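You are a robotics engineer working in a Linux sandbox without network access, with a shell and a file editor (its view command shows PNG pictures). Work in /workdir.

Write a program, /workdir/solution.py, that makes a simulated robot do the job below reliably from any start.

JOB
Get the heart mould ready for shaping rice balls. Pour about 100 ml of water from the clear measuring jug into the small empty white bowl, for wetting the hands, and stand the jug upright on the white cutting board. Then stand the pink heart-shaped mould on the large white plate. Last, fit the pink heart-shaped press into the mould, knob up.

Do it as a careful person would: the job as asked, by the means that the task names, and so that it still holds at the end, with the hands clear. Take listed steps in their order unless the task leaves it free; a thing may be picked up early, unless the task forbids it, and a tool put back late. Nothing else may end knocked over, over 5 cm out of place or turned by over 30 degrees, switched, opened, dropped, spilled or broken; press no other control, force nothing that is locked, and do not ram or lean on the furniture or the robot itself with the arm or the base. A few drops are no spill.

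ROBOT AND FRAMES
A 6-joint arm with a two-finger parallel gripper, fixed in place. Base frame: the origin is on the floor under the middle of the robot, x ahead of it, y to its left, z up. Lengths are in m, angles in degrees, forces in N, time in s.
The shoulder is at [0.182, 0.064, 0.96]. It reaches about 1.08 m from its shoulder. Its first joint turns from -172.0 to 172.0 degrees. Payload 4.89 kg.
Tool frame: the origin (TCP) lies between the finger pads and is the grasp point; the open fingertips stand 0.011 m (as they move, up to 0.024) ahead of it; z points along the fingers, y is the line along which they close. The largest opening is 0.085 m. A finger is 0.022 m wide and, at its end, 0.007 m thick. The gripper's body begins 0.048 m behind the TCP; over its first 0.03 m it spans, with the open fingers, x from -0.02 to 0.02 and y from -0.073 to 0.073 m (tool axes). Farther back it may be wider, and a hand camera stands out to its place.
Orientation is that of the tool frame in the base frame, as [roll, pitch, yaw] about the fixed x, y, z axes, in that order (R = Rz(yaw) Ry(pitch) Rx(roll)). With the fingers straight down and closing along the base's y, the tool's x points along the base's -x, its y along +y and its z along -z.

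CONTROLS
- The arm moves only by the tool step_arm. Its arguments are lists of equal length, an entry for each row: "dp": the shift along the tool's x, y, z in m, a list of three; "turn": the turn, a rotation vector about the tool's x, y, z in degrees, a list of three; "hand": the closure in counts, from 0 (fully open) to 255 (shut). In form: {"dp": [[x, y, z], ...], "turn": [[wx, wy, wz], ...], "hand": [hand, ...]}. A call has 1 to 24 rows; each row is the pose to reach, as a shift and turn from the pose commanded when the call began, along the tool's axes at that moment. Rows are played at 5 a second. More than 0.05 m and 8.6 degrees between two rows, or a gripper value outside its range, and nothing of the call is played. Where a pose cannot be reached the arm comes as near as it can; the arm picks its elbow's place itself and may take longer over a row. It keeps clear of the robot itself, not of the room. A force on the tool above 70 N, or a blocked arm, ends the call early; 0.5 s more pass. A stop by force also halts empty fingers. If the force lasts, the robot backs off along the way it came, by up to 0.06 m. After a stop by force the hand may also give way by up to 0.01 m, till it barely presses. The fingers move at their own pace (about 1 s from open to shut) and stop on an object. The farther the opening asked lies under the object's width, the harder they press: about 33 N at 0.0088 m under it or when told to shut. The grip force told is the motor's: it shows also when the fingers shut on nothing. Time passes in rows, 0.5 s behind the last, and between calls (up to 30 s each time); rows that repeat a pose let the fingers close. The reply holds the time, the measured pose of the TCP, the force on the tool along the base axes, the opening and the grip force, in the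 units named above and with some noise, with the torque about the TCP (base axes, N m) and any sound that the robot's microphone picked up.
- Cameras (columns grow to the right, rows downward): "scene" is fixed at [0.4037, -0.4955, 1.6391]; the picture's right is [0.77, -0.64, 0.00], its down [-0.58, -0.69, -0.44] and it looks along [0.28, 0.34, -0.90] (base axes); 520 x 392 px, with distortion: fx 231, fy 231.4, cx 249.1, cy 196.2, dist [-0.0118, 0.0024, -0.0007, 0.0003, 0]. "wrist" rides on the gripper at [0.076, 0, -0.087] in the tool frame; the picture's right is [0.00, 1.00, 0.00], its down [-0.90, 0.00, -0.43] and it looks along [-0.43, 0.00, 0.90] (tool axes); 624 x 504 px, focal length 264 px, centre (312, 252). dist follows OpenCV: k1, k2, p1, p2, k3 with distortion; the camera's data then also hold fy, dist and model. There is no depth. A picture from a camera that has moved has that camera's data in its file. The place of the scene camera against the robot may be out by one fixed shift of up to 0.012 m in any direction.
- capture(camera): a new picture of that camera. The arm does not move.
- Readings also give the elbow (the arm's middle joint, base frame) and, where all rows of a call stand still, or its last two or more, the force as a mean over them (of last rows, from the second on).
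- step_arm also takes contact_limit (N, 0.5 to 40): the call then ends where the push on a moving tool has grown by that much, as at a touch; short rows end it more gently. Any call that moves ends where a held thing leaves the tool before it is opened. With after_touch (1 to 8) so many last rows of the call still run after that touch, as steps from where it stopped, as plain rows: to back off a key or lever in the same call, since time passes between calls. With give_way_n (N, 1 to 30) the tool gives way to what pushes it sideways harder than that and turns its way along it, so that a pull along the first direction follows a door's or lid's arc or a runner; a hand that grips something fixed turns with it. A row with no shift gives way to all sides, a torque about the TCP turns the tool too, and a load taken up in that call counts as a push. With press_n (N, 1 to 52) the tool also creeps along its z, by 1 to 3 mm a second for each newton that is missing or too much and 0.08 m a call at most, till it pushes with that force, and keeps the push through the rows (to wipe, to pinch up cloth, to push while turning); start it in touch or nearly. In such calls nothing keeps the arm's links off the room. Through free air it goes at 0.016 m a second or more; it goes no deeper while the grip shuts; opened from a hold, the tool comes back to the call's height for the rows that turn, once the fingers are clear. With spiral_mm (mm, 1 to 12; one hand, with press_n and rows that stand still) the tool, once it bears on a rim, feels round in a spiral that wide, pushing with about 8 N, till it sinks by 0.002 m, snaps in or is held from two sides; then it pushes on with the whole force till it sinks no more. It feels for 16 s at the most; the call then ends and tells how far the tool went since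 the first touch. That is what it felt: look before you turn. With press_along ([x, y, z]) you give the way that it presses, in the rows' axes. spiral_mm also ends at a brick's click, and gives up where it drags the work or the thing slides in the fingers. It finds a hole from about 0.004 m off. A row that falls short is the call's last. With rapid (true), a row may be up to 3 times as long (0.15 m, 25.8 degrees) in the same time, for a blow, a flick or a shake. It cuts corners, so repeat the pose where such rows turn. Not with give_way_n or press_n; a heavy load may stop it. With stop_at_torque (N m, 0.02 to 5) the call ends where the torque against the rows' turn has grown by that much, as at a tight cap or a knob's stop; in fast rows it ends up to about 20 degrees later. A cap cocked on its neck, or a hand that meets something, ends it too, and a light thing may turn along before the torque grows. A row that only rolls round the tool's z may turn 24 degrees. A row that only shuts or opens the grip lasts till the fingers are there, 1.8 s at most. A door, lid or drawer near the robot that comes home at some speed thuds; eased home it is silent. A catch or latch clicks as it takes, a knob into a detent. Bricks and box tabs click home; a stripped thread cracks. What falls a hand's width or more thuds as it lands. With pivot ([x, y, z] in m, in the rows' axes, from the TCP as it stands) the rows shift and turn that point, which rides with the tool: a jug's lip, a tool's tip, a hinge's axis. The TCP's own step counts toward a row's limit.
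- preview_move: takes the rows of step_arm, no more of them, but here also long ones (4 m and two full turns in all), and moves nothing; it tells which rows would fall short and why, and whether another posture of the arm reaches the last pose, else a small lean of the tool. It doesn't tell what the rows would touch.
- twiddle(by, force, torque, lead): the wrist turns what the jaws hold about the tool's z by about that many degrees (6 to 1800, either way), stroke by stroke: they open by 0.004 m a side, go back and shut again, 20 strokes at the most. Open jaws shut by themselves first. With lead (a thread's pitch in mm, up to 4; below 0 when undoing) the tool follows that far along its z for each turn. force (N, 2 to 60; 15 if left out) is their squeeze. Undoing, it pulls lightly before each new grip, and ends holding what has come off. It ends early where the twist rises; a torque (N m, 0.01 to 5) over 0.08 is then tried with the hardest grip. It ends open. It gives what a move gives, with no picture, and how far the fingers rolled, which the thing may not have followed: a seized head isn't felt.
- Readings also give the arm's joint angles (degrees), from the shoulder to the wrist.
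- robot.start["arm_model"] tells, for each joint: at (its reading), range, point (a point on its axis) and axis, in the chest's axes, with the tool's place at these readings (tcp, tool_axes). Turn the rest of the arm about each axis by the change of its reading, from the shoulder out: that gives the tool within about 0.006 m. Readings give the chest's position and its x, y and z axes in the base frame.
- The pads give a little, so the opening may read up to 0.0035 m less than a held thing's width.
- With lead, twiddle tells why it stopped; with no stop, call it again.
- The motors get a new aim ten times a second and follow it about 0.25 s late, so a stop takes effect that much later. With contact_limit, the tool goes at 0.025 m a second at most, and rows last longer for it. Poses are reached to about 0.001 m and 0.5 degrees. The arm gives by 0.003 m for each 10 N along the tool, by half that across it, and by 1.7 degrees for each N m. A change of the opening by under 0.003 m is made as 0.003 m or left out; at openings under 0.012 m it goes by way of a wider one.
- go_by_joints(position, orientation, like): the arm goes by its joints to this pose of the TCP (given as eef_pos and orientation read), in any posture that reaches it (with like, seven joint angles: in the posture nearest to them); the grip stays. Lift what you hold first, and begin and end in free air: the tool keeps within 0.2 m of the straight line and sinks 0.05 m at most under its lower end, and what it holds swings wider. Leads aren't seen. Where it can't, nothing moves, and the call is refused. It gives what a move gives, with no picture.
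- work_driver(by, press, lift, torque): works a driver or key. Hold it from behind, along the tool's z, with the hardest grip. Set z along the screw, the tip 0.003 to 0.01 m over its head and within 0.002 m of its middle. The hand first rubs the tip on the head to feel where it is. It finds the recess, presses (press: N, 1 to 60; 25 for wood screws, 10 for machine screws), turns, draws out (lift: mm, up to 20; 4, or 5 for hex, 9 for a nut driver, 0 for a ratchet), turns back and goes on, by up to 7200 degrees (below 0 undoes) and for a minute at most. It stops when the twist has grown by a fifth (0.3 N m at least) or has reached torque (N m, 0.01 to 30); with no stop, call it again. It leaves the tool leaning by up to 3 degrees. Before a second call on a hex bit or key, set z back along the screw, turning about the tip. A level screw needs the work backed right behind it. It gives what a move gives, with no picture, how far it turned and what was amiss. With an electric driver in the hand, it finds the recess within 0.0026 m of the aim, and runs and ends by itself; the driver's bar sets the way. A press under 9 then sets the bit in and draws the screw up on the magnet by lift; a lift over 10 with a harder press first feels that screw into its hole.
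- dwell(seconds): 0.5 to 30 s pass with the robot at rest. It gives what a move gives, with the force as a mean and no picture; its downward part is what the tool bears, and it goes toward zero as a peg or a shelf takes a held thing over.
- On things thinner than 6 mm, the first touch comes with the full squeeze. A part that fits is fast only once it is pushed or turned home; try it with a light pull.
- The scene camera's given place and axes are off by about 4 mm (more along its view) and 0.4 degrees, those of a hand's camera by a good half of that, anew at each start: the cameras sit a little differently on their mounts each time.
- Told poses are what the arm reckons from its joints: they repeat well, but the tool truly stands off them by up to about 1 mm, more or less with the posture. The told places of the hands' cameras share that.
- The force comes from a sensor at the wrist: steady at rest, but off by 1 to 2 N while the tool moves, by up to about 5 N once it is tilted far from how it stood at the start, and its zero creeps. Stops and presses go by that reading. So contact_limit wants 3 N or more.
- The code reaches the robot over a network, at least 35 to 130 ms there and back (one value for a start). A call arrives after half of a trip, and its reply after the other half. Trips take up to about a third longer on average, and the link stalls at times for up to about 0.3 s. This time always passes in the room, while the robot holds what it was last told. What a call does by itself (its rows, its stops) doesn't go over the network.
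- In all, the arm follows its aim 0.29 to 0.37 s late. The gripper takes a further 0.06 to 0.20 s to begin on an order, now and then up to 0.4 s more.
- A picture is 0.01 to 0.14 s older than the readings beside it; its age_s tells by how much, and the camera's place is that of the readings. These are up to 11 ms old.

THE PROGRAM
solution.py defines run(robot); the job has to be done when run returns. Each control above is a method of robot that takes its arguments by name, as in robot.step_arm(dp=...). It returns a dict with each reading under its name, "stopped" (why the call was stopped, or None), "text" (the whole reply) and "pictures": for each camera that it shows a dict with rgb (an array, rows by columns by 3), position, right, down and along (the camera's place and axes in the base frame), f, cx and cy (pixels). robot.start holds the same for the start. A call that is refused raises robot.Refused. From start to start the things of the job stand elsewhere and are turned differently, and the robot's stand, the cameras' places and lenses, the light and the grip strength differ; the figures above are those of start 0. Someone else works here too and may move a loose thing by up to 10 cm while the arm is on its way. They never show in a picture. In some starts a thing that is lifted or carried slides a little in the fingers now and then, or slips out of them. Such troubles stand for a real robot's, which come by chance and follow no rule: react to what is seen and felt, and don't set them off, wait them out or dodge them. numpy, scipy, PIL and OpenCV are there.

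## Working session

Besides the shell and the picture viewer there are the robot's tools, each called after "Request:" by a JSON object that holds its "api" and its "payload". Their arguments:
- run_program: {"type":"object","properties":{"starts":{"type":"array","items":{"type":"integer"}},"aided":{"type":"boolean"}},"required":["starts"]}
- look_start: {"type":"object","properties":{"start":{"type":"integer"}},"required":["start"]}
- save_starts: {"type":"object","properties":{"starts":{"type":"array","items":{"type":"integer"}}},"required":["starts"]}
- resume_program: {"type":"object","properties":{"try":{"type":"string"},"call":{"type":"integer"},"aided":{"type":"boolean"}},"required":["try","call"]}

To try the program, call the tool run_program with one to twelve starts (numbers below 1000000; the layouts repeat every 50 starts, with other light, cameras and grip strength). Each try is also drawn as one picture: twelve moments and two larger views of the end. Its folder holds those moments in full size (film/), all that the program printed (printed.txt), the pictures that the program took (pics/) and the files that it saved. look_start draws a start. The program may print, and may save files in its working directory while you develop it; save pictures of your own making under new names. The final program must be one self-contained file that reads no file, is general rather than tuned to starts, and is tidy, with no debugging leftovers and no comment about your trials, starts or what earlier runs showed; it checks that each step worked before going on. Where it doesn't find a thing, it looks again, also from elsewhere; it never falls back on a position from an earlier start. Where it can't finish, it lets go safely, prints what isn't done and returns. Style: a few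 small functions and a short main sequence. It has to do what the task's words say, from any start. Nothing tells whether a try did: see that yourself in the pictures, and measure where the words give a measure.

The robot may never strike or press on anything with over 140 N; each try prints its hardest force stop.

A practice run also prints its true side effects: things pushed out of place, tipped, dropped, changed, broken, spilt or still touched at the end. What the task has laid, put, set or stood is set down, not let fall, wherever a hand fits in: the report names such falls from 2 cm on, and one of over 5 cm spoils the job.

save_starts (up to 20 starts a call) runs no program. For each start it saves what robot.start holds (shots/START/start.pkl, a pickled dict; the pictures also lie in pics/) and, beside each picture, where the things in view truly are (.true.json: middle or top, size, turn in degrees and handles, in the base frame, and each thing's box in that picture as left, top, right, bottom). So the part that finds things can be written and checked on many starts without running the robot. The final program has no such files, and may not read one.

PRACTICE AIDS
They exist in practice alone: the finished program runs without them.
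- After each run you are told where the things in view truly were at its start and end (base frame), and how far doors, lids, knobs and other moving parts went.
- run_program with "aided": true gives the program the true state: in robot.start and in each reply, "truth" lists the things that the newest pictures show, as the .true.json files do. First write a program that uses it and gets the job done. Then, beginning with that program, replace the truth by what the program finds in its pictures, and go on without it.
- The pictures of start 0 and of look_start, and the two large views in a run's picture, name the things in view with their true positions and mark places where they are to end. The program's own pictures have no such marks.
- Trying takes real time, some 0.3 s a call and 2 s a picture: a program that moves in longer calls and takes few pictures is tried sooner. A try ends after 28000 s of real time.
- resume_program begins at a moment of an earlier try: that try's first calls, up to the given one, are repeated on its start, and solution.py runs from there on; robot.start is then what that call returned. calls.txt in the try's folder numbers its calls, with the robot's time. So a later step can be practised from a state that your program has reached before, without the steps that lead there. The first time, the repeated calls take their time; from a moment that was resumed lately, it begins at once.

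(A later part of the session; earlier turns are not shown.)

```bash
cd /workdir && sed -n 1,420p src/main.py
```

```text
"""Get the heart mould ready: water into the bowl, jug onto the board, mould onto the plate, press into the mould.

Things are found by fitting models of their outlines to the wrist camera's pictures. Each step looks
again before it acts and checks its result. A step that goes wrong lets go safely and begins anew.
"""
from collections import namedtuple

import cv2
import numpy as np
from scipy.spatial.transform import Rotation

X, Y, Z = np.eye(3)
COUNTER = 0.900                                         # height of the worktop
AREA = np.array([0.63, 0.03]), np.array([0.30, 0.58])   # middle and half size of the part within reach

BOWL_RIM = 0.0592, 0.0595                               # radius, height
BOWL_INSIDE = [0.004, 0.006, 0.0214, 0.035, 0.06], [0.0, 0.0226, 0.0409, 0.0477, 0.057]   # heights, radii
MIXING_BOWL_RIM = 0.107, 0.110
PLATE_RIM, PLATE_FLOOR = (0.0998, 0.020), 0.006
BOARD = 0.190, 0.130, 0.011                             # half length, half width, height
JUG_RIM, JUG_WATER_RADIUS = (0.0578, 0.1445), 0.0497
JUG_LIP = np.array([-0.0695, 0, 0.1415])                # from the jug's foot; its handle points along +x
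JUG_TILTS = [0, 30, 60, 64, 67, 70, 73, 76, 80, 88]     # degrees, and the ml that stay in the jug at each
JUG_KEEPS = [1100, 650, 245, 192, 155, 121, 89, 61, 32, 5]
MOULD_HEIGHT = 0.036
KNOB_RADIUS, KNOB_HEIGHT = 0.0125, 0.047                # the height of its middle over the press's foot
WANTED_ML = 100

FIRST_JOINT = np.array([0.06, 0, 0.96])
ARM_LENGTH, WRIST_OFFSET, WRIST_LINK, HAND_LENGTH = 0.81, 0.1333, 0.1, 0.242
TRAVEL_HEIGHT = COUNTER + 0.21                          # the fingertips clear the jug
OPEN = 0.0853

Grip = namedtuple('Grip', 'opening gaps approach carry_height extent')
GRIPS = {'jug': Grip(0.035, (0.001, 0.009), 0.075, TRAVEL_HEIGHT, 0.13),
         'mould': Grip(0.035, (0.0015, 0.008), 0.05, COUNTER + 0.075, 0.07),
         'press': Grip(0.05, (0.019, 0.032), 0.05, COUNTER + 0.10, 0.045)}


class Setback(Exception):
    """A step went wrong in a way that is worth another try."""


# ---------------------------------------------------------------- geometry

def turn(vector):
    return Rotation.from_rotvec(np.asarray(vector, float), degrees=True).as_matrix()


def turn_of(matrix):
    return Rotation.from_matrix(matrix).as_rotvec(degrees=True)


def rz(angle):
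    return turn(np.multiply.outer(angle, Z))


def down(yaw):
    """The tool pointing down. At yaw 0 the camera is on the robot's side."""
    return rz(yaw) * [-1, 1, -1]


def wrap(angle):
    return (angle + 180) % 360 - 180


def heading(v):
    return np.degrees(np.arctan2(v[1], v[0]))


def apart(a, b):
    return np.linalg.norm(a[..., :2] - b[..., :2], axis=-1)


def at_height(xy, z=COUNTER):
    return xy[..., :2] @ np.eye(2, 3) + z * Z


def placed(points, R, t):
    """A model's points at one pose, or at each of many."""
    return points @ R.swapaxes(-1, -2) + t[..., None, :]


RING = rz(np.linspace(0, 360, 49))[:, :, 0]


def search(score, guess, reach, tries=1500, rounds=30):
    """The best row of parameters and its score: a wide scatter, then breeding from the best."""
    rng = np.random.default_rng(0)
    guess, reach = np.asarray(guess, float), np.asarray(reach, float)
    rows = guess + reach * rng.uniform(-1, 1, (tries, len(guess)))
    scores = np.concatenate([score(part) for part in np.array_split(rows, 1 + tries // 3000)])
    step = reach / tries ** (1 / len(guess))
    for k in range(rounds):
        best = np.argsort(-scores)[:30]
        a, b, c = rows[rng.choice(best, (3, 150))]
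        new = a + rng.uniform(-0.3, 0.7, (150, 1)).clip(0) * (b - c) + 0.85 ** k * step * rng.normal(size=a.shape)
        new = new.clip(guess - reach, guess + reach)
        rows, scores = np.r_[rows[best], new], np.r_[scores[best], score(new)]
    return rows[scores.argmax()], scores.max()


# ---------------------------------------------------------------- pictures

def blur(image, sigma):
    return cv2.GaussianBlur(image.astype(np.float32), (0, 0), sigma)


class View:
    """A wrist picture, its camera, and the image channels that the models are matched with."""

    def __init__(self, picture, shift=0):
        self.at = np.array(picture['position']) + shift
        self.axes = np.array([picture['right'], picture['down'], picture['along']])
        self.f, self.centre = picture['f'], np.array([picture['cx'], picture['cy']]) - 0.5
        rgb = picture['rgb'].astype(np.float32)
        half = len(rgb) // 2
        fingers = blur(rgb.max(2), 1) < 0.5 * np.median(rgb[:half])
        fingers[:half + 12] = False
        fingers[len(rgb) * 4 // 5:] = True
        self.free = 1 - cv2.dilate(fingers.astype(np.float32), np.ones((7, 7)))
        self.glare = (blur(rgb.min(2), 1) > 251).astype(np.float32)
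        self.light = np.log(rgb.mean(2) + 10)
        r, g, b = np.log(rgb + 10).transpose(2, 0, 1)
        self.teal = blur((g + b) / 2 - r, 1)
        self.dark_line = blur(r, 2.5) - blur(r, 0.7)
        self.red_ink = blur(self.teal, 6) - blur(self.teal, 1)
        r, g, b = (rgb / np.median(rgb[:half], (0, 1))).transpose(2, 0, 1)
        self.pink = blur(np.minimum((r + b) / 2 - g, 4 * (b - g) + 0.04).clip(0), 0.7)
        self.yellow = blur(np.minimum(r, g) - b, 1)
        dy, dx = np.gradient(blur(rgb, 1), axis=(0, 1))
        xx, yy, xy = (blur((p * q).sum(2), 1) for p, q in ((dx, dx), (dy, dy), (dx, dy)))
        weight = self.free / (xx + yy + 3 * np.median((xx + yy)[:half]) + 0.01)
        self.edges = np.dstack([(xx - yy) * weight, 2 * xy * weight])

    def pixel(self, points):
        d = (points - self.at) @ self.axes.T
        return self.centre + self.f * d[..., :2] / np.maximum(d[..., 2:], 1e-3)

    def point(self, pixel, z):
        ray = (pixel - self.centre) / self.f @ self.axes[:2] + self.axes[2]
        return self.at + ray * (z - self.at[2]) / ray[2]

    def sample(self, image, points):
        return cv2.remap(image, np.atleast_3d(self.pixel(points)).astype(np.float32), None, cv2.INTER_LINEAR)

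    def along(self, curves):
        """How well the picture's edges run along each piece of the curves, from -1 to 1."""
        step = np.diff(self.pixel(curves), axis=-2) @ [1, 1j]
        across = -(step / (abs(step) + 1e-9)) ** 2
        edge = self.sample(self.edges, (curves[:, 1:] + curves[:, :-1]) / 2)
        return edge[..., 0] * across.real + edge[..., 1] * across.imag

    def rise(self, image, points, inward, width):
        """The image's step across an outline, from `width` pixels outside it to as far inside."""
        shift = self.pixel(points + 1e-4 * inward) - self.pixel(points)
        reach = inward * 1e-4 * width / np.linalg.norm(shift, axis=-1, keepdims=True).clip(1e-3)
        return self.sample(image, points + reach) - self.sample(image, points - reach)

    def seen(self, points):
        """The weight of each point: none behind the fingers, most straight below the camera."""
        ray = self.at - points[:, :1]
        return self.sample(self.free, points) * (ray[..., 2] / np.linalg.norm(ray, axis=-1)) ** 4

    def patches(self, mask):
        """The places on the worktop of the mask's patches."""
        _, _, stats, middles = cv2.connectedComponentsWithStats((mask * self.free > 0.5).astype(np.uint8))
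        spots = [self.point(m, COUNTER + 0.02) for m, size in zip(middles[1:], stats[1:, 4]) if size > 60]
        return [s for s in spots if (abs(s[:2] - AREA[0]) < AREA[1] + 0.05).all()]


def over_views(views, points, measure):
    """The weighted mean of a measure over those of the points that the views show."""
    seen = [v.seen(points) for v in views]
    total = sum((measure(v) * s).mean(-1) for v, s in zip(views, seen))
    return total / np.maximum(sum(s.mean(-1) for s in seen), 0.25)


def curve_fit(views, curves):
    return over_views(views, curves[:, 1:], lambda v: v.along(curves))


def mount_error(view, R, p):
    """How far the camera sits from its told place (tool frame), from where it sees the open finger pads."""
    edges = [((9.4, 45, 10), (9.4, 50.4, 10), Z), ((9.4, 42.26, 10), (-10, 42.26, 10), Z),
             ((-10, 42.26, 10), (-10, 42.26, -24.8), -X), ((9.4, 45, 10), (9.4, 45, -24.8), Y),
             ((9.4, 50.4, -5), (9.4, 50.4, -24.8), -Y), ((9.4, 45, -24.8), (9.4, 50.4, -24.8), Z)]
    points = np.concatenate([np.linspace(a, b, 12)[1:-1] for a, b, _ in edges]) / 1000
    brighter = np.repeat([way for _, _, way in edges], 10, axis=0)
    points, brighter = (np.r_[left, left * [1, -1, 1]] for left in (points, brighter))
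    error = np.zeros(3)
    for width, reach in ((1.5, 0.012), (0.8, 0.002)):
        image = blur(view.light, width)
        error, fit = search(lambda c: np.tanh(2 * view.rise(
            image, (points - c[:, None]) @ R.T + p, brighter @ R.T, width)).mean(-1), error, [reach] * 3, 9000)
    note('mount', error, fit)
    return error


# ---------------------------------------------------------------- dishes and board

def find_rim(views, rim, near=AREA[0], reach=AREA[1]):
    """The foot of a round dish with this rim, or None."""
    xy, fit = search(lambda c: curve_fit(views, at_height(c, COUNTER + rim[1])[:, None] + rim[0] * RING),
                     near[:2], reach, int(3000 + 2e5 * np.prod(reach)))
    note('rim', rim[0], xy, fit)
    return at_height(xy) if fit > 0.5 else None


def find_board(views, near=AREA[0], reach=AREA[1]):
    """The middle of the cutting board's top and the heading of its length, or None."""
    s = np.linspace(-0.85, 0.85, 10)[:, None]
    inward = np.repeat([X, -X, Y, -Y], 10, axis=0)
    outline = (np.r_[s * Y, s * Y, s * X, s * X] - inward) * BOARD + BOARD[2] * Z

    def score(c, width):
        points, normals = placed(outline, rz(c[:, 2]), at_height(c)), inward @ rz(-c[:, 2])
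        return over_views(views, points, lambda v: np.tanh(40 * v.rise(v.light, points, normals, width)))
    pose, _ = search(lambda c: score(c, 8), [*near[:2], 90], [*reach, 100], int(3000 + 3e5 * np.prod(reach)))
    pose, fit = search(lambda c: score(c, 2), pose, [0.015, 0.015, 6])
    note('board', pose, fit)
    return (at_height(pose, COUNTER + BOARD[2]), pose[2]) if fit > 0.72 else None


def bowl_volume(views, bowl):
    """Millilitres in the bowl, from the dark ring where the water meets its wall; None where glare hides it."""
    heights, radii = BOWL_INSIDE

    def ring(c):
        return at_height(c, COUNTER + c[:, 2:])[:, None] + np.interp(c[:, 2], heights, radii)[:, None, None] * RING

    def score(c):
        return np.max([np.tanh(30 * v.sample(v.dark_line, ring(c))).mean(-1) for v in views], axis=0)
    water, fit = search(score, [*bowl[:2], 0.029], [0.002, 0.002, 0.02])
    note('bowl water', water, fit)
    if fit < 0.3:
        glare = min(v.sample(v.glare, ring(np.array([[*bowl[:2], 0.02]]))).mean() for v in views)
        return None if glare > 0.3 else 0
    depths = np.linspace(heights[0], water[2], 100)
    return 1e6 * np.pi * np.mean(np.interp(depths, heights, radii) ** 2) * np.ptp(depths)


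# ---------------------------------------------------------------- jug

def jug_model():
    """The rim with its spout, the outline of the handle, and the red numbers and lines of the graduation."""
    angle = np.linspace(-180, 180, 73)
    spout = np.exp(-((180 - abs(angle)) / 21) ** 2)[:, None]
    rim = rz(angle)[:, :, 0] * (JUG_RIM[0] + 0.0115 * spout) + (JUG_RIM[1] - 0.004 * spout) * Z
    corners = np.array([[61, 10.5, 135], [93, 10.5, 131], [93, -10.5, 131], [61, -10.5, 135]]) / 1000
    handle = np.concatenate([np.linspace(a, b, 7)[:-1] for a, b in zip(corners, corners[1:])])
    heights = np.array([0.1202, 0.0937, 0.0653, 0.0352])

    def marks(heights, start, end, count):
        outward = rz(np.linspace(start, end, count))[:, :, 0]
        return np.concatenate([outward * (0.0502 + 0.066 * z) + z * Z for z in heights])
    numbers = np.r_[marks(heights[:1], -68, -75, 5), marks(heights, -78, -90.7, 8)]
    return rim, handle, numbers, np.r_[marks(heights[:3], -93.7, -111, 7), marks([0.1073, 0.0797], -102, -111, 4)]


JUG_OUTLINE, JUG_HANDLE, JUG_INK, JUG_LINES = jug_model()
JUG_GRIP = down(56.3) @ turn(-3.8 * X), rz(-33.7) @ [0.055, 0, 0.104]    # the tool on the wall beside the handle
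JUG_HELD = JUG_GRIP[0].T, -JUG_GRIP[0].T @ JUG_GRIP[1]                # the jug in the tool frame


def spot_jug(views, bowl):
    """Roughly where the jug stands, by its rim and the tinted disc of its water, or None."""
    def score(c):
        rim = at_height(c, COUNTER + JUG_RIM[1])[:, None] + JUG_RIM[0] * RING
        water = at_height(c, COUNTER + 0.03)[:, None] + JUG_WATER_RADIUS * RING
        tint = over_views(views, water, lambda v: np.tanh(40 * v.rise(v.teal, water, -RING, 4))
                          + np.tanh(30 * v.sample(v.dark_line, water)))
        return (curve_fit(views, rim) + curve_fit(views, water) + tint) / 4 - (apart(c, bowl) < 0.1)
    xy, fit = search(score, *AREA, 30000)
    note('spot', xy, fit)
    return at_height(xy) if fit > 0.2 else None


def find_jug(view, near, handle=0, reach=(0.02, 0.02, 190), least=0.36):
    """The foot of the upright jug near a place and the heading of its handle, or None."""
    def score(c):
        R, foot = rz(c[:, 2]), at_height(c, near[2])
        rim, grip, ink = (placed(part, R, foot) for part in (JUG_OUTLINE, JUG_HANDLE, JUG_INK))
        return (0.6 * curve_fit([view], rim) + 0.2 * curve_fit([view], grip)
                + 0.2 * over_views([view], ink, lambda v: np.tanh(50 * v.sample(v.red_ink, ink))))
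    pose, fit = search(score, [*near[:2], handle], reach, int(100 * reach[2]))
    note('jug', pose, fit)
    return (at_height(pose, near[2]), wrap(pose[2])) if fit > least else None


def jug_volume(views, foot):
    """Roughly how many millilitres the standing jug holds, from its water's edge seen from several places."""
    def score(c):
        ring = at_height(c, foot[2] + c[:, 2:3])[:, None] + c[:, 3, None, None] * RING
        return over_views(views, ring, lambda v: np.tanh(15 * v.rise(v.teal, ring, -RING, 1.5)))
    water, fit = search(score, [*foot[:2], 0.05, 0.051], [0.002, 0.002, 0.035, 0.003])
    note('level', water, fit)
    return 7250 * (water[2] - 0.004)


def jug_in_hand(view, R, p):
    """The pose of the held jug in the tool frame, from its graduation, and the fit. It may slide and swivel."""
    def pose(c):
        swivel = turn(c[:, :2] @ [X, Y])
        return swivel @ JUG_HELD[0] @ rz(c[:, 2]), swivel @ JUG_HELD[1] + c[:, 3:] / 1000

    def score(c):
        ink = placed(np.r_[JUG_INK, JUG_LINES], *pose(c)) @ R.T + p
        doubt = 0.01 * ((c / [0.7, 3, 4, 1, 0.7, 30]) ** 2).sum(1)
        return np.tanh(12 * view.sample(view.red_ink, ink)).mean(-1) - doubt
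    c, _ = search(score, [0, 0, 0, 0, 0, 18], [1, 8, 8, 1, 1, 24], 10000)
    c, fit = search(score, c, [1, 2, 2, 1, 1, 3], 2000, 50)
    note('jug held', c, fit)
    return tuple(part[0] for part in pose(c[None])), fit


# ---------------------------------------------------------------- mould and press

def heart(lobe, tip):
    """Points and inward normals round a heart with these radii at its lobes and at its tip (towards -y)."""
    a, b, c = 0.0173, 0.0141, 0.0295
    flank = np.arctan2(b + c, a) - np.arccos((tip - lobe) / np.hypot(a, b + c))
    angle = np.r_[np.linspace(-np.pi / 2, flank, 4)[1:-1], np.full(14, flank),
                  np.linspace(flank, np.pi - np.arccos(a / lobe), 22)[1:-1]]
    outward = rz(np.degrees(angle))[:, :, 0]
    s = np.r_[0, 0, np.linspace(0, 1, 14), np.ones(20)][:, None]
    points = (1 - s) * (tip * outward - c * Y) + s * (lobe * outward + [a, b, 0])
    return np.r_[points, points * [-1, 1, 1]], -np.r_[outward, outward * [-1, 1, 1]]


MOULD = *heart(0.02335, 0.0064), 0, MOULD_HEIGHT        # outline, normals, heights of the lower and upper edge
PRESS = *heart(0.01954, 0.0025), 0.00175, 0.00375


def heart_fit(view, model, R, t, width):
    """How well a heart's silhouette at each pose lies on the edge of something pink."""
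    outline, inward, low, high = model
    points, inward = placed(outline, R, t), inward @ R.swapaxes(1, 2)
    faces_camera = ((points - view.at) * inward).sum(-1, keepdims=True) > 0
    points = points + R[:, None, :, 2] * np.where(faces_camera, low, high)
    step = np.tanh(view.rise(view.pink, points, inward, width) * (8 if width < 1 else 30))
    seen = view.sample(view.free, points)
    return (step * seen).mean(-1) / np.maximum(seen.mean(-1), 0.4)


def fit_heart(view, model, near):
    """The foot and the heading of an upright heart near a place, and the fit."""
    def score(c, width):
        return heart_fit(view, model, rz(c[:, 2]), at_height(c, near[2]), width)
    pose, _ = search(lambda c: score(c, 4), [*near[:2], 0], [0.045, 0.045, 190], 12000, 15)
    pose, _ = search(lambda c: score(c, 0.8), pose, [0.004, 0.004, 6], 500, 20)
    return at_height(pose, near[2]), wrap(pose[2]), score(pose[None], 2.5)[0]


def fit_lying_press(view, near):
    """The knob of a press that lies on its side near a place, the heading from plate to knob, and the fit."""
    knob = KNOB_RADIUS * RING[:-1:6]
    stem = np.outer([0.016, 0.021, 0.026, 0.031], [-0.97, 0, 0.22])
    plate = [-0.043, 0, 0.012] + np.outer(np.linspace(-0.022, 0.022, 8), Y)
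    inside = np.r_[0.7 * knob, stem, stem, plate]
    outside = np.r_[1.5 * knob[[0, 1, 2, 6, 7]], stem + 0.015 * Y, stem - 0.015 * Y, plate - 0.016 * X]

    def pinkness(points, c):
        return np.tanh(25 * view.sample(view.pink, placed(points, rz(c[:, 2]), at_height(c, near[2] + KNOB_RADIUS))))
    pose, fit = search(lambda c: pinkness(inside, c).mean(-1) - pinkness(outside, c).mean(-1),
                       [*near[:2], 0], [0.06, 0.06, 190], 20000)
    return at_height(pose, near[2] + KNOB_RADIUS), wrap(pose[2]), fit


def mould_filled(view, foot, angle):
    """Whether the press shows inside the mould, seated or not."""
    floor = placed(0.55 * MOULD[0], rz(angle), foot)[None]
    note('mould floor', np.median(view.sample(view.pink, floor)))
    return np.median(view.sample(view.pink, floor)) > 0.09


def find_knob(view, model, foot, angle):
    """The press's knob, seen from above the heart with this pose. The press may also stand on that heart's edge."""
    outline = view.pixel(placed(model[0] + model[3] * Z, rz(angle), foot))
    cv2.polylines(view.edges, outline.reshape(2, -1, 2).round().astype(np.int32), False, 0, 7)

    def knobs(c):
        return at_height(c, foot[2] + KNOB_HEIGHT + model[3] * (c[:, 2:] > 0))[:, None]

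    def score(c):
        pink = np.tanh(15 * view.sample(view.pink, knobs(c) + 0.6 * KNOB_RADIUS * RING)).mean(-1)
        return view.along(knobs(c) + KNOB_RADIUS * RING).mean(-1) + 0.3 * pink
    c, fit = search(score, [*foot[:2], 0], [0.055, 0.055, 1], 12000)
    note('knob', knobs(c[None])[0, 0] - foot, fit)
    return knobs(c[None])[0, 0]


def leaning(knob, foot):
    """The heading towards which the press leans, and its tilt."""
    return heading(knob - foot), np.degrees(np.arcsin(min(0.85, apart(knob, foot) / (knob - foot)[2])))


def press_in_hand(view, R, p, held):
    """The pose in the tool frame of the press, given its last one, and the fit. It may roll about its knob."""
    knob = (held[1] + KNOB_HEIGHT * held[0][:, 2]) * [1, 0, 1]

    def pose(c):
        turned = turn(c[:, :3]) @ held[0]
        return turned, knob + c[:, 3:] / 1000 - KNOB_HEIGHT * turned[:, :, 2]

    def score(c, width):
        turned, foot = pose(c)
        doubt = 0.003 * ((c / [30, 1.5, 10, 3, 0.4, 3]) ** 2).sum(1)
        return heart_fit(view, PRESS, R @ turned, foot @ R.T + p, width) - doubt
    c, _ = search(lambda c: score(c, 3), np.zeros(6), [22, 8, 14, 5, 0.5, 7], 4000, 15)
    c, _ = search(lambda c: score(c, 0.8), c, [4, 6, 5, 4, 1, 5], 2000, 50)
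    note('press held', c, score(c[None], 2.5)[0])
    return tuple(part[0] for part in pose(c[None])), score(c[None], 2.5)[0]


# ---------------------------------------------------------------- the arm

def bearing(p):
    return heading(p - FIRST_JOINT)
```

```bash
cd /workdir && sed -n 420,760p src/main.py
```

```text
def arm_heading(wrist):
    return bearing(wrist) - np.degrees(np.arcsin(WRIST_OFFSET / max(apart(wrist, FIRST_JOINT), 0.15)))


def wrist_turn(p, yaw):
    """How far the last joint is turned from its middle with the tool pointing down at p."""
    return wrap(yaw - arm_heading(p))


def within_reach(p, R):
    """The point, drawn towards the robot as far as a tool with this orientation needs."""
    wrist = p - HAND_LENGTH * R[:, 2]
    plane = rz(arm_heading(wrist))
    lean = np.arctan2(plane[:, 0] @ R[:, 2], -R[2, 2])
    ahead, _, up = (wrist - FIRST_JOINT) @ plane - WRIST_LINK * np.array([np.cos(lean), 0, np.sin(lean)])
    return p - plane[:, 0] * max(0, ahead - np.sqrt(max(0, ARM_LENGTH ** 2 - up ** 2)))


def out_of_reach(p, R):
    return apart(p, within_reach(p, R))


def yaw_and_lean(p, R, limit=180):
    """An orientation as a yaw, counted the way round that the last joint can turn, and a lean."""
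    yaw = heading(-R[:, 0])
    wrist = wrist_turn(p, yaw)
    middle = wrap(yaw - wrist)
    return np.r_[middle + np.clip(wrist, -limit, limit), turn_of(down(yaw).T @ R)]


class Arm:
    """The tool's pose (R, p), its moves, and the pose in the tool frame of what it holds."""

    def __init__(self, robot):
        self.robot, self.opening = robot, OPEN
        self.thing, self.held, self.least_gap = None, None, 0
        self.read(robot.start)
        view = View(robot.start['pictures']['wrist'])
        self.camera, self.camera_axes = self.R.T @ (view.at - self.p), view.axes @ self.R
        self.camera_error = mount_error(view, self.R, self.p)

    def read(self, reply):
        self.p, self.gap = np.array(reply['eef_pos']), reply['finger_gap']
        self.R = Rotation.from_euler('xyz', reply['orientation'], degrees=True).as_matrix()

    def look(self):
        picture = self.robot.capture(camera='wrist')['pictures']['wrist']
        axes = np.array([picture['right'], picture['down'], picture['along']])
        self.R = Rotation.from_matrix(axes.T @ self.camera_axes).as_matrix()
        self.p = picture['position'] - self.R @ self.camera
        return View(picture, self.R @ self.camera_error)

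    def play(self, poses, feel=False):
        """Go through the poses in one call. With `feel`, stop at a touch and return True."""
        reply = self.robot.step_arm(
            dp=[(self.R.T @ (p - self.p)).tolist() for R, p in poses],
            turn=[turn_of(self.R.T @ R).tolist() for R, p in poses],
            hand=[round(255 * (1 - self.opening / OPEN))] * len(poses), **({'contact_limit': 4} if feel else {}))
        self.read(reply)
        if self.held and (self.gap < self.least_gap or 'left the tool' in (reply['stopped'] or '')):
            raise Setback('what was held slipped')
        if not (feel and reply['stopped']) and np.linalg.norm(self.p - poses[-1][1]) > 0.012:
            raise Setback(reply['stopped'] or 'the arm fell short')
        return bool(reply['stopped'])

    def follow(self, path, rows, feel=False):
        """Go along path(0..1) in about that many rows, easing in and out."""
        parts = int(np.ceil(max(rows, 1) / 22))
        speed = np.r_[0.5, np.ones(int(np.ceil(max(rows, 1) / parts)) - 1), 0.5]
        shares = np.cumsum(speed) / speed.sum()
        return any(self.play([path((k + s) / parts) for s in shares], feel) for k in range(parts))

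    def move(self, R, p, pace=1.0, via=(), feel=False):
        """Go in straight lines to a pose, or as near as the arm reaches, at a share of full speed."""
        points = np.array([self.p, *via, p])
        way = np.r_[0, np.cumsum(np.linalg.norm(np.diff(points, axis=0), axis=1) + 1e-6)]
        start, end = yaw_and_lean(self.p, self.R), yaw_and_lean(p, R, 173)

        def path(s):
            angles = start + s * (end - start)
            tool = down(angles[0]) @ turn(angles[1:])
            point = np.array([np.interp(s * way[-1], way, c) for c in points.T])
            return tool, point if feel else within_reach(point, tool)
        samples = np.array([path(s)[1] for s in np.linspace(0, 1, 41)])
        length = 40 * np.linalg.norm(np.diff(samples, axis=0), axis=1).max()
        return self.follow(path, max(length / 0.045, np.linalg.norm(end - start) / 7.8) / pace, feel)

    def travel(self, R, p):
        """Go up, across above everything on the worktop, and down."""
        if self.p[2] < TRAVEL_HEIGHT - 0.005:
            self.move(self.R, at_height(self.p, TRAVEL_HEIGHT))
        if p[2] < TRAVEL_HEIGHT:
            self.move(R, at_height(p, TRAVEL_HEIGHT))
        self.move(R, p)

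    def viewpoint(self, spot, height, R):
        """Where the tool has to be for its camera to be that high over a spot."""
        return at_height(spot, COUNTER + height) - R @ self.camera

    def look_down(self, spot, height):
        for R in down(bearing(spot) - np.array([0, 50, 100])):
            p = self.viewpoint(spot, height, R)
            if not out_of_reach(p, R):
                break
        self.travel(R, within_reach(p, R))
        return self.look()

    def fingers(self, opening):
        self.opening = opening
        self.play([(self.R, self.p)] * 3)

    def holding_at(self, R, foot):
        """The tool's pose that puts the held thing at this pose."""
        tool = R @ self.held[0].T
        return tool, foot - tool @ self.held[1]

    def release(self):
        self.held = None
        self.fingers(self.gap + 0.014)
        self.move(self.R, self.p + 0.075 * Z, 0.5)


# ---------------------------------------------------------------- the worktop

def survey_views(arm, x):
    for y in (0.33, 0.03, -0.27):
        arm.travel(down(0) @ turn(-8 * Y), np.array([x, y, COUNTER + 0.42 - 0.6 * (x - 0.47)]))
        yield arm.look()


def outlooks(arm, near, height):
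    """Views in search of a thing: from above its last place, from higher up, then of the whole worktop."""
    arm.opening = OPEN
    yield arm.look_down(near, height)
    yield arm.look_down(near, height + 0.1)
    yield from survey_views(arm, 0.47)
    yield from survey_views(arm, 0.6)


def locate(arm, name, near, height, find):
    """Search until find(view) gives a place, and have it confirmed from straight above."""
    for view in outlooks(arm, near, height):
        found = find(view)
        for tolerance in (0.035, 0.06):
            if found and np.linalg.norm(view.at - at_height(found[0], COUNTER + height)) > tolerance:
                view = arm.look_down(found[0], height)
                found = find(view)
        if found and apart(view.at, found[0]) < 0.1:
            return found, view
    raise Setback(f'the {name} is not to be seen')


class Scene:
    """Where the things were last seen, and what is known of the water."""

    def __init__(self):
        self.bowl = self.plate = self.board = self.jug = self.mould = self.press = None
        self.clutter, self.spare_places = [], []
        self.water, self.tilt, self.poured = None, 0, 0

    def ground(self, p):
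        """The point under p on the plate, the board or the worktop."""
        if apart(p, self.plate) < PLATE_RIM[0]:
            return at_height(p, COUNTER + PLATE_FLOOR)
        on_board = (abs((p - self.board[0]) @ rz(self.board[1]))[:2] < BOARD[:2]).all()
        return at_height(p, COUNTER + BOARD[2] * on_board)

    def room(self, points, but=None):
        """Each point's distance from the nearest thing that is as tall as it is high."""
        things = {'bowl': (self.bowl, 0.06, 0.062), 'jug': (self.jug, 0.105, 0.16),
                  'mould': (self.mould, 0.04, 0.043), 'press': (self.press, 0.035, 0.058)}
        things = [thing for name, thing in things.items() if name != but] + self.clutter
        return np.min([np.where(points[..., 2] < COUNTER + top, apart(points, foot) - radius, 1)
                       for foot, radius, top in things], axis=0)

    def hand_room(self, R, p, but):
        """The least room round the fingertips, the knuckles, the camera and the wrist."""
        parts = [[0, 0.025, 0.025], [0, 0.06, -0.03], [0.1, 0.02, -0.06], [0.03, 0.04, -0.1], [-0.03, 0.04, -0.1]]
        return self.room(placed(np.r_[parts, np.multiply(parts, [1, -1, 1])], R, p), but).min()

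    def spare_place(self, but):
        """A flat, free place on the worktop, where something stood before."""
        def merit(p):
            return min(self.room(p, but), 0.16, p[0] - AREA[0][0] + AREA[1][0]) - 0.1 * apart(p, getattr(self, but))
        return max(self.spare_places, key=merit)

    def best_fit(self, view, fit):
        """The best result of a fit at the pink patches that the view shows steeply enough."""
        spots = [spot for spot in view.patches(view.pink > 0.03) if apart(spot, view.at) < view.at[2] - spot[2]]
        fits = [fit(self.ground(spot)) for spot in spots]
        best = max(fits, key=lambda result: result[2], default=(None, 0, 0))
        note('best', *best)
        return best

    def find_mould(self, view):
        """The foot and the heading of the mould, or None."""
        foot, angle, fit = self.best_fit(view, lambda spot: fit_heart(view, MOULD, spot))
        return (foot, angle) if fit > 0.72 else None

    def find_press(self, view):
        """The press's knob, its heading (if tilted: the way it leans) and its tilt, or None."""
        mould = self.find_mould(view)
        if mould:
            outline = placed(1.04 * MOULD[0], rz(mould[1]), mould[0])
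            hull = cv2.convexHull(view.pixel(np.r_[outline, outline + MOULD_HEIGHT * Z]).round().astype(np.int32))
            cv2.fillConvexPoly(view.pink, hull, 0)
        foot, angle, fit = self.best_fit(view, lambda spot: fit_heart(view, PRESS, spot))
        if fit > 0.72:
            knob = find_knob(view, PRESS, foot, angle) if apart(foot, view.at) < 0.1 else foot
            return (knob, *leaning(knob, foot)) if apart(knob, foot) > 0.008 else (foot + KNOB_HEIGHT * Z, angle, 0)
        knob, towards, fit = self.best_fit(view, lambda spot: fit_lying_press(view, spot))
        return (knob, towards, 105) if fit > 0.55 and (fit > 0.72 or apart(knob, view.at) > 0.1) else None

    def update_plate(self, view):
        plate = find_rim([view], PLATE_RIM, self.plate, (0.11, 0.11))
        self.plate = self.plate if plate is None else plate

    def mould_on_plate(self, view):
        self.update_plate(view)
        return apart(self.mould, self.plate) < 0.04


# ---------------------------------------------------------------- taking, carrying, setting down

def take(arm, thing, R, p, held, in_place):
    """Come down on a thing, grip it if it is still in place, and lift it. Returns the view from just above it."""
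    grip = GRIPS[thing]
    arm.opening = grip.opening
    arm.travel(R, p + grip.approach * Z)
    view = arm.look()
    if not in_place(view) or arm.move(R, p, feel=True) or not in_place(arm.look()):
        raise Setback('it has moved, or something is in the way')
    arm.fingers(0)
    note('gap', arm.gap)
    if not grip.gaps[0] < arm.gap < grip.gaps[1]:
        raise Setback('the fingers missed it')
    arm.thing, arm.held, arm.least_gap = thing, (R.T @ held[0], R.T @ (held[1] - p)), 0.75 * arm.gap - 0.001
    arm.move(R, at_height(p, max(grip.carry_height, p[2] + 0.03)), 0.3)
    return view


def heart_in_place(model, R, foot):
    def check(view):
        fit = heart_fit(view, model, R[None], foot[None], 6)[0]
        note('in place', fit)
        return fit > 0.55
    return check


def carry(arm, scene, R, p):
    """Carry the mould or the press low over the worktop and round the other things."""
    start, p, grip, s = arm.p, within_reach(p, R), GRIPS[arm.thing], np.linspace(0, 1, 12)[:, None, None]

    def points(c):
        corners = at_height(start), at_height(c[:, :2]), at_height(c[:, 2:]), at_height(p)
        return np.concatenate([a + s * (b - a) for a, b in zip(corners, corners[1:])])

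    def score(c):
        way = points(c)
        between = np.minimum(apart(way[1:], start), apart(way[1:], p)) / 0.1
        squeeze = (0.09 - scene.room(way[1:], arm.thing)).clip(0) / 0.03 * between.clip(0, 1)
        return -(apart(way[1:], way[:-1]) * (1 + squeeze ** 3)).sum(0)
    route, _ = search(score, [0.6, 0.03, 0.6, 0.03], [0.2, 0.52, 0.2, 0.52], 3000)
    way = points(route[None])[:, 0]
    tight = way[(scene.room(way, arm.thing) < grip.extent) & (apart(way, p) > 0.08)]
    note('route', route, scene.room(way, arm.thing).min(), len(tight))
    heights = [np.interp(apart(way, end), [0.16, 0.24], [end[2], grip.carry_height]) for end in (start, p)]
    heights.append(grip.carry_height + 0.05 * (apart(way[:, None], tight) < 0.05).any(1))
    way[:, 2] = np.max(heights, axis=0)
    try:
        arm.move(R, p, 0.65, via=way[:-1])
    finally:
        setattr(scene, arm.thing, scene.ground(arm.p))


def set_down(arm, R, p):
    """Lower the held thing until it bears on something, about at this pose of the tool, and let go."""
    arm.move(R, p + 0.04 * Z, 0.5)
    touched = arm.move(R, p - 0.02 * Z, 0.08, feel=True)
    note('set down', arm.p - p)
    if not touched:
        raise Setback('it met no support')
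    arm.release()


def let_go(arm, scene):
    """Put back whatever the hand still holds, and clear the hand."""
    arm.read(arm.robot.dwell(seconds=1))
    if arm.held and arm.gap > arm.least_gap:
        R = down(bearing(arm.p))
        if arm.thing == 'jug':
            scene.jug = scene.spare_places[0]
            R, p = arm.holding_at(rz(bearing(scene.jug) - 140), scene.jug)
            arm.move(R, at_height(arm.p, p[2] + 0.1), 0.5)
            arm.move(R, p + 0.1 * Z, 0.6)
        else:
            p = scene.spare_place(arm.thing) - R @ arm.held[1]
            arm.move(arm.R, at_height(arm.p, GRIPS[arm.thing].carry_height + 0.025), 0.5)
            carry(arm, scene, R, p + 0.04 * Z)
        set_down(arm, R, p)
    else:
        arm.held = None
        arm.opening = max(arm.opening, min(OPEN, arm.gap + 0.02))
        arm.fingers(arm.opening)
        arm.move(arm.R, arm.p + 0.075 * Z * (arm.p[2] < TRAVEL_HEIGHT), 0.5)


# ---------------------------------------------------------------- the steps

def survey(arm, scene):
    """Find all the things of the job."""
    arm.opening, views = OPEN, []
    for x in (0.47, 0.6, 0.53):
        views = list(survey_views(arm, x))
        if scene.bowl is None:
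            scene.bowl = find_rim(views, BOWL_RIM)
        if scene.plate is None:
            scene.plate = find_rim(views, PLATE_RIM)
        scene.board = scene.board or find_board(views)
        if scene.bowl is None or scene.plate is None or scene.board is None:
            continue
        scene.jug = spot_jug(views, scene.bowl)
        mould = next(filter(None, map(scene.find_mould, views)), None)
        press = next(filter(None, map(scene.find_press, views)), None)
        if scene.jug is not None and mould and press:
            break
    else:
        raise Setback('not all the things are to be seen')
    scene.mould, scene.press = mould[0], scene.ground(press[0])
    scene.spare_places = [scene.jug, scene.mould, scene.press]
    scene.clutter = [(spot, 0.04, 0.058) for spot in views[0].patches(views[0].yellow > 0.12)]
    mixing_bowl = find_rim(views, MIXING_BOWL_RIM)
    if mixing_bowl is not None:
        scene.clutter.append((mixing_bowl, 0.11, 0.125))
    note('clutter', [c[0] for c in scene.clutter])


def take_jug(arm, scene):
    """Pinch the jug's wall from above, beside the handle."""
```

```bash
cd /workdir && sed -n 760,1100p src/main.py
```

```text
    """Pinch the jug's wall from above, beside the handle."""
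    def find(view):
        spot = spot_jug([view], scene.bowl)
        return spot is not None and find_jug(view, scene.ground(spot))
    (foot, handle), top_view = locate(arm, 'jug', scene.jug, 0.37, find)
    scene.jug = foot
    side_view = take(arm, 'jug', rz(handle) @ JUG_GRIP[0], foot + rz(handle) @ JUG_GRIP[1], (rz(handle), foot),
                     lambda view: find_jug(view, foot, handle, (0.005, 0.005, 5), 0.15))
    if scene.water is None:
        scene.water = jug_volume([top_view, side_view], foot)


def watch_jug(arm, view):
    held, fit = jug_in_hand(view, arm.R, arm.p)
    if fit < 0.13:
        raise Setback('the jug is not seen well in the hand')
    arm.held = held


def measure_water(arm, scene):
    """With the jug in hand, look into the bowl and reckon how much has been poured."""
    for height in (0.29, 0.29, 0.36, 0.29):
        R = down(bearing(scene.bowl) - 80)
        arm.move(R, arm.viewpoint(scene.bowl + R @ [-0.008, 0.02, 0], height, R), 0.65)
        view = arm.look()
        bowl = find_rim([view], BOWL_RIM, scene.bowl, (0.12, 0.12))
        if bowl is not None:
            moved, scene.bowl = apart(bowl, scene.bowl), bowl
            if moved < 0.02:
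                break
    else:
        raise Setback('the bowl is not to be seen')
    watch_jug(arm, view)
    seen = bowl_volume([view, arm.look(), arm.look()], bowl) if scene.tilt else 0
    kept = np.interp(scene.tilt, JUG_TILTS, JUG_KEEPS)
    if seen:
        scene.water = seen + kept
    elif seen == 0 and scene.poured == 0:
        scene.water = min(scene.water, kept)
    scene.poured = max(0, scene.water - kept)
    note('POURED', seen, 'tilt', scene.tilt, 'water', scene.water)


def tip_jug(arm, scene, tilt):
    """Tip the jug over the bowl to this tilt, hold it there while the water runs, and right it again."""
    upright = rz(bearing(scene.bowl) - 140)

    def pose(angle):
        jug = upright @ turn(-angle * Y)
        hang = (jug @ (JUG_LIP + JUG_WATER_RADIUS * X))[2] + 0.03 * np.cos(np.radians(angle)) ** 2
        lip = at_height(scene.bowl + 0.015 * upright[:, 0], COUNTER + BOWL_RIM[1] + max(0.035, hang))
        return arm.holding_at(jug, lip - jug @ JUG_LIP)
    arm.move(*pose(0), 0.65)
    arm.follow(lambda s: pose(s * (tilt - 13)), (tilt - 13) / 5)
    watch_jug(arm, arm.look())
    scene.tilt = tilt
    arm.follow(lambda s: pose(tilt - 13 * (1 - s)), 14)
    for _ in range(2):
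        watch_jug(arm, arm.look())
        arm.play([pose(tilt)] * 3)
    arm.follow(lambda s: pose(tilt * (1 - s)), 16)


def pour_water(arm, scene):
    """Pour half, see in the bowl how much that was, and top it up."""
    take_jug(arm, scene)
    measure_water(arm, scene)
    while scene.poured < 0.91 * WANTED_ML:
        if scene.tilt >= JUG_TILTS[-1]:
            raise Setback('the jug is empty')
        if arm.held[1][2] > JUG_HELD[1][2] + 0.025:
            raise Setback('the jug has slid too far in the fingers')
        aim = WANTED_ML - 1 if scene.poured > 15 else WANTED_ML / 2
        tip_jug(arm, scene, np.interp(scene.water - aim, JUG_KEEPS[::-1], JUG_TILTS[::-1]))
        measure_water(arm, scene)


def stand_jug(arm, scene):
    if not arm.held:
        take_jug(arm, scene)
    R = down(0)
    arm.move(R, at_height(scene.board[0] - [0.02, 0.05, 0], COUNTER + 0.26), 0.65)
    scene.board = find_board([arm.look()], scene.board[0], (0.11, 0.11)) or scene.board
    scene.jug, jug = scene.board[0], rz(-60)
    set_down(arm, *arm.holding_at(jug, scene.jug))
    for shift in (0, 0.05 * Z, 0.05 * Y):
        arm.move(arm.R, arm.p + shift)
        if find_jug(arm.look(), scene.jug, heading(jug[:, 0]), (0.015, 0.015, 20), 0.15):
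            return
    raise Setback('the jug is not seen upright on the board')


def locate_mould(arm, scene, height=0.3):
    (scene.mould, angle), view = locate(arm, 'mould', scene.mould, height, scene.find_mould)
    return angle, view


def take_mould(arm, scene):
    """Pinch the mould's wall on one of its straight flanks."""
    angle, _ = locate_mould(arm, scene)
    grips = [(down(angle + 47 * side + flip), scene.mould + rz(angle) @ [0.0196 * side, -0.0156, 0.03])
             for side in (1, -1) for flip in (0, 180)]

    def merit(grip):
        R, p = grip
        step = max(scene.ground(p + 0.025 * side * R[:, 1])[2] for side in (1, -1)) - scene.mould[2]
        return min(scene.hand_room(R, p, 'mould'), 0.02) - 2 * step - 5e-5 * abs(wrist_turn(p, heading(-R[:, 0])))
    pose = rz(angle), scene.mould
    take(arm, 'mould', *max(grips, key=merit), pose, heart_in_place(MOULD, *pose))


def stand_mould(arm, scene):
    take_mould(arm, scene)
    R = down(bearing(scene.plate))
    carry(arm, scene, R, at_height(scene.plate + 0.02 * R[:, 0], COUNTER + 0.085))
    scene.update_plate(arm.look())
    scene.mould = scene.ground(within_reach(scene.plate + 0.15 * Z, R))
    set_down(arm, R, scene.mould - R @ arm.held[1])
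    if not scene.mould_on_plate(locate_mould(arm, scene)[1]):
        raise Setback('the mould is not on the middle of the plate')


def right_press(arm, scene, knob, towards, tilt):
    """Take a press that leans or lies by its knob, and stand it up at a free place."""
    axis = rz(towards) @ turn(tilt * Y)
    across, floor = axis[:, 1], scene.ground(knob)[2]
    yaw = min((towards, towards + 180), key=lambda yaw: abs(wrist_turn(knob, yaw)))
    for lean in np.minimum((36, 18, 0), tilt):
        R = turn(lean * across) @ down(yaw)
        p = knob - 0.002 * axis[:, 2] - 0.012 * R[:, 2]
        p[2] = max(p[2], floor + 0.027)
        if scene.hand_room(R, p, 'press') > 0.005 and not out_of_reach(p + 0.05 * Z, R):
            break
    note('right', knob, towards, tilt, lean)
    take(arm, 'press', R, p, (axis, knob - KNOB_HEIGHT * axis[:, 2]), lambda view: True)
    place = scene.spare_place('press')
    swing = np.clip(lean - tilt, -40, 0) if tilt - lean < 85 else lean
    spin = bearing(place) - yaw
    R = rz(spin) @ turn(swing * across) @ down(yaw)
    carry(arm, scene, R, at_height(place, GRIPS['press'].carry_height))
    outline = placed(np.r_[0.03 * RING, KNOB_HEIGHT * Z + KNOB_RADIUS * RING], R @ arm.held[0], R @ arm.held[1])
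    set_down(arm, R, place - outline[:, 2].min() * Z)


def take_press(arm, scene, mould_angle):
    """Grip the press by its knob, with the hand so turned that it can later see and reach the mould."""
    for _ in range(4):
        (knob, angle, tilt), _ = locate(arm, 'press', scene.press, 0.3, scene.find_press)
        scene.press = scene.ground(knob)
        if not tilt:
            break
        right_press(arm, scene, knob, angle, tilt)
    else:
        raise Setback('the press does not stand up')
    p = knob + 0.014 * Z

    def merit(yaw):
        later = yaw + mould_angle - angle
        view = arm.viewpoint(scene.mould, 0.207, down(later))
        wrists = abs(np.array([wrist_turn(p, yaw), wrist_turn(view, later), wrist_turn(scene.mould, later)]))
        room = min(scene.hand_room(down(yaw), p, 'press'), scene.hand_room(down(later), view, 'mould'), 0.03)
        leaning = [out_of_reach(scene.mould + 0.11 * Z, down(later) @ turn(lean * X)) for lean in (12, -12)]
        short = 2 * out_of_reach(view, down(later)) + np.mean(leaning)
        return room - short - 2e-5 * wrists.sum() - (wrists.max() > 155)
    pose = rz(angle), knob - KNOB_HEIGHT * Z
    take(arm, 'press', down(max(range(0, 360, 10), key=merit)), p, pose, heart_in_place(PRESS, *pose))


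def insert_press(arm, scene, angle):
    """See the mould and the held press in one picture, line them up, and lower the press in by feel."""
    gripped, R = arm.held, arm.holding_at(rz(angle), scene.mould)[0]
    carry(arm, scene, R, arm.viewpoint(scene.mould, 0.207, R))
    for _ in range(8):
        view = arm.look()
        held, fit = press_in_hand(view, arm.R, arm.p, gripped)
        mould = scene.find_mould(view)
        if fit < 0.45 or not mould:
            raise Setback('the press or the mould is not seen well')
        arm.held, (scene.mould, angle) = held, mould
        if not scene.mould_on_plate(view):
            raise Setback('the mould has left the plate')
        R, p = arm.holding_at(rz(angle), scene.mould)
        if out_of_reach(p + 0.035 * Z, R) > 0.004:
            raise Setback('the press has turned too far in the fingers')
        if abs(turn_of(arm.R.T @ R)[2]) < 12 and apart(view.at, scene.mould) < 0.04:
            arm.move(R, p + 0.05 * Z, 0.65)
            scene.press = scene.mould
            arm.move(R, p - 0.006 * Z, 0.055, feel=True)
            note('inserted', arm.p - p)
            if arm.p[2] < p[2] + 0.006:
                return
            arm.move(R, at_height(arm.p, p[2] + 0.06), 0.3)
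        arm.move(R, arm.viewpoint(scene.mould, 0.207, R), 0.65)
    raise Setback('the press does not go in')


def fit_press(arm, scene):
    """Put the press into the mould, until a look from above shows it seated there."""
    for _ in range(4):
        angle, view = locate_mould(arm, scene)
        if mould_filled(view, scene.mould, angle):
            knob = find_knob(view, MOULD, scene.mould, angle)
            if np.linalg.norm(knob - scene.mould - KNOB_HEIGHT * Z) < 0.006:
                return
            right_press(arm, scene, knob, *leaning(knob, scene.mould))
        elif scene.mould_on_plate(view):
            take_press(arm, scene, angle)
            insert_press(arm, scene, angle)
            arm.release()
        else:
            stand_mould(arm, scene)
    raise Setback('the press is not seated')


def attempt(step, arm, scene):
    """Do a step, with several tries. The hand is left empty and clear if it fails."""
    for _ in range(8):
        try:
            note('STEP', step.__name__)
            step(arm, scene)
            return True
        except (Setback, arm.robot.Refused) as why:
            print(f'{step.__name__}: {why}')
        for _ in range(3):
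            try:
                let_go(arm, scene)
                break
            except (Setback, arm.robot.Refused) as why:
                print(f'letting go: {why}')
    return False


def run(robot):
    arm, scene = Arm(robot), Scene()
    steps = [(survey, 'finding the things'), (pour_water, 'the water in the bowl'), (stand_jug, 'the jug on the board'),
             (stand_mould, 'the mould on the plate'), (fit_press, 'the press in the mould')]
    for k, (step, _) in enumerate(steps):
        if not attempt(step, arm, scene):
            print('Not done:', ', '.join(what for _, what in steps[k:]))
            return
    print(f'Done, with about {scene.poured:.0f} ml in the bowl.')
```

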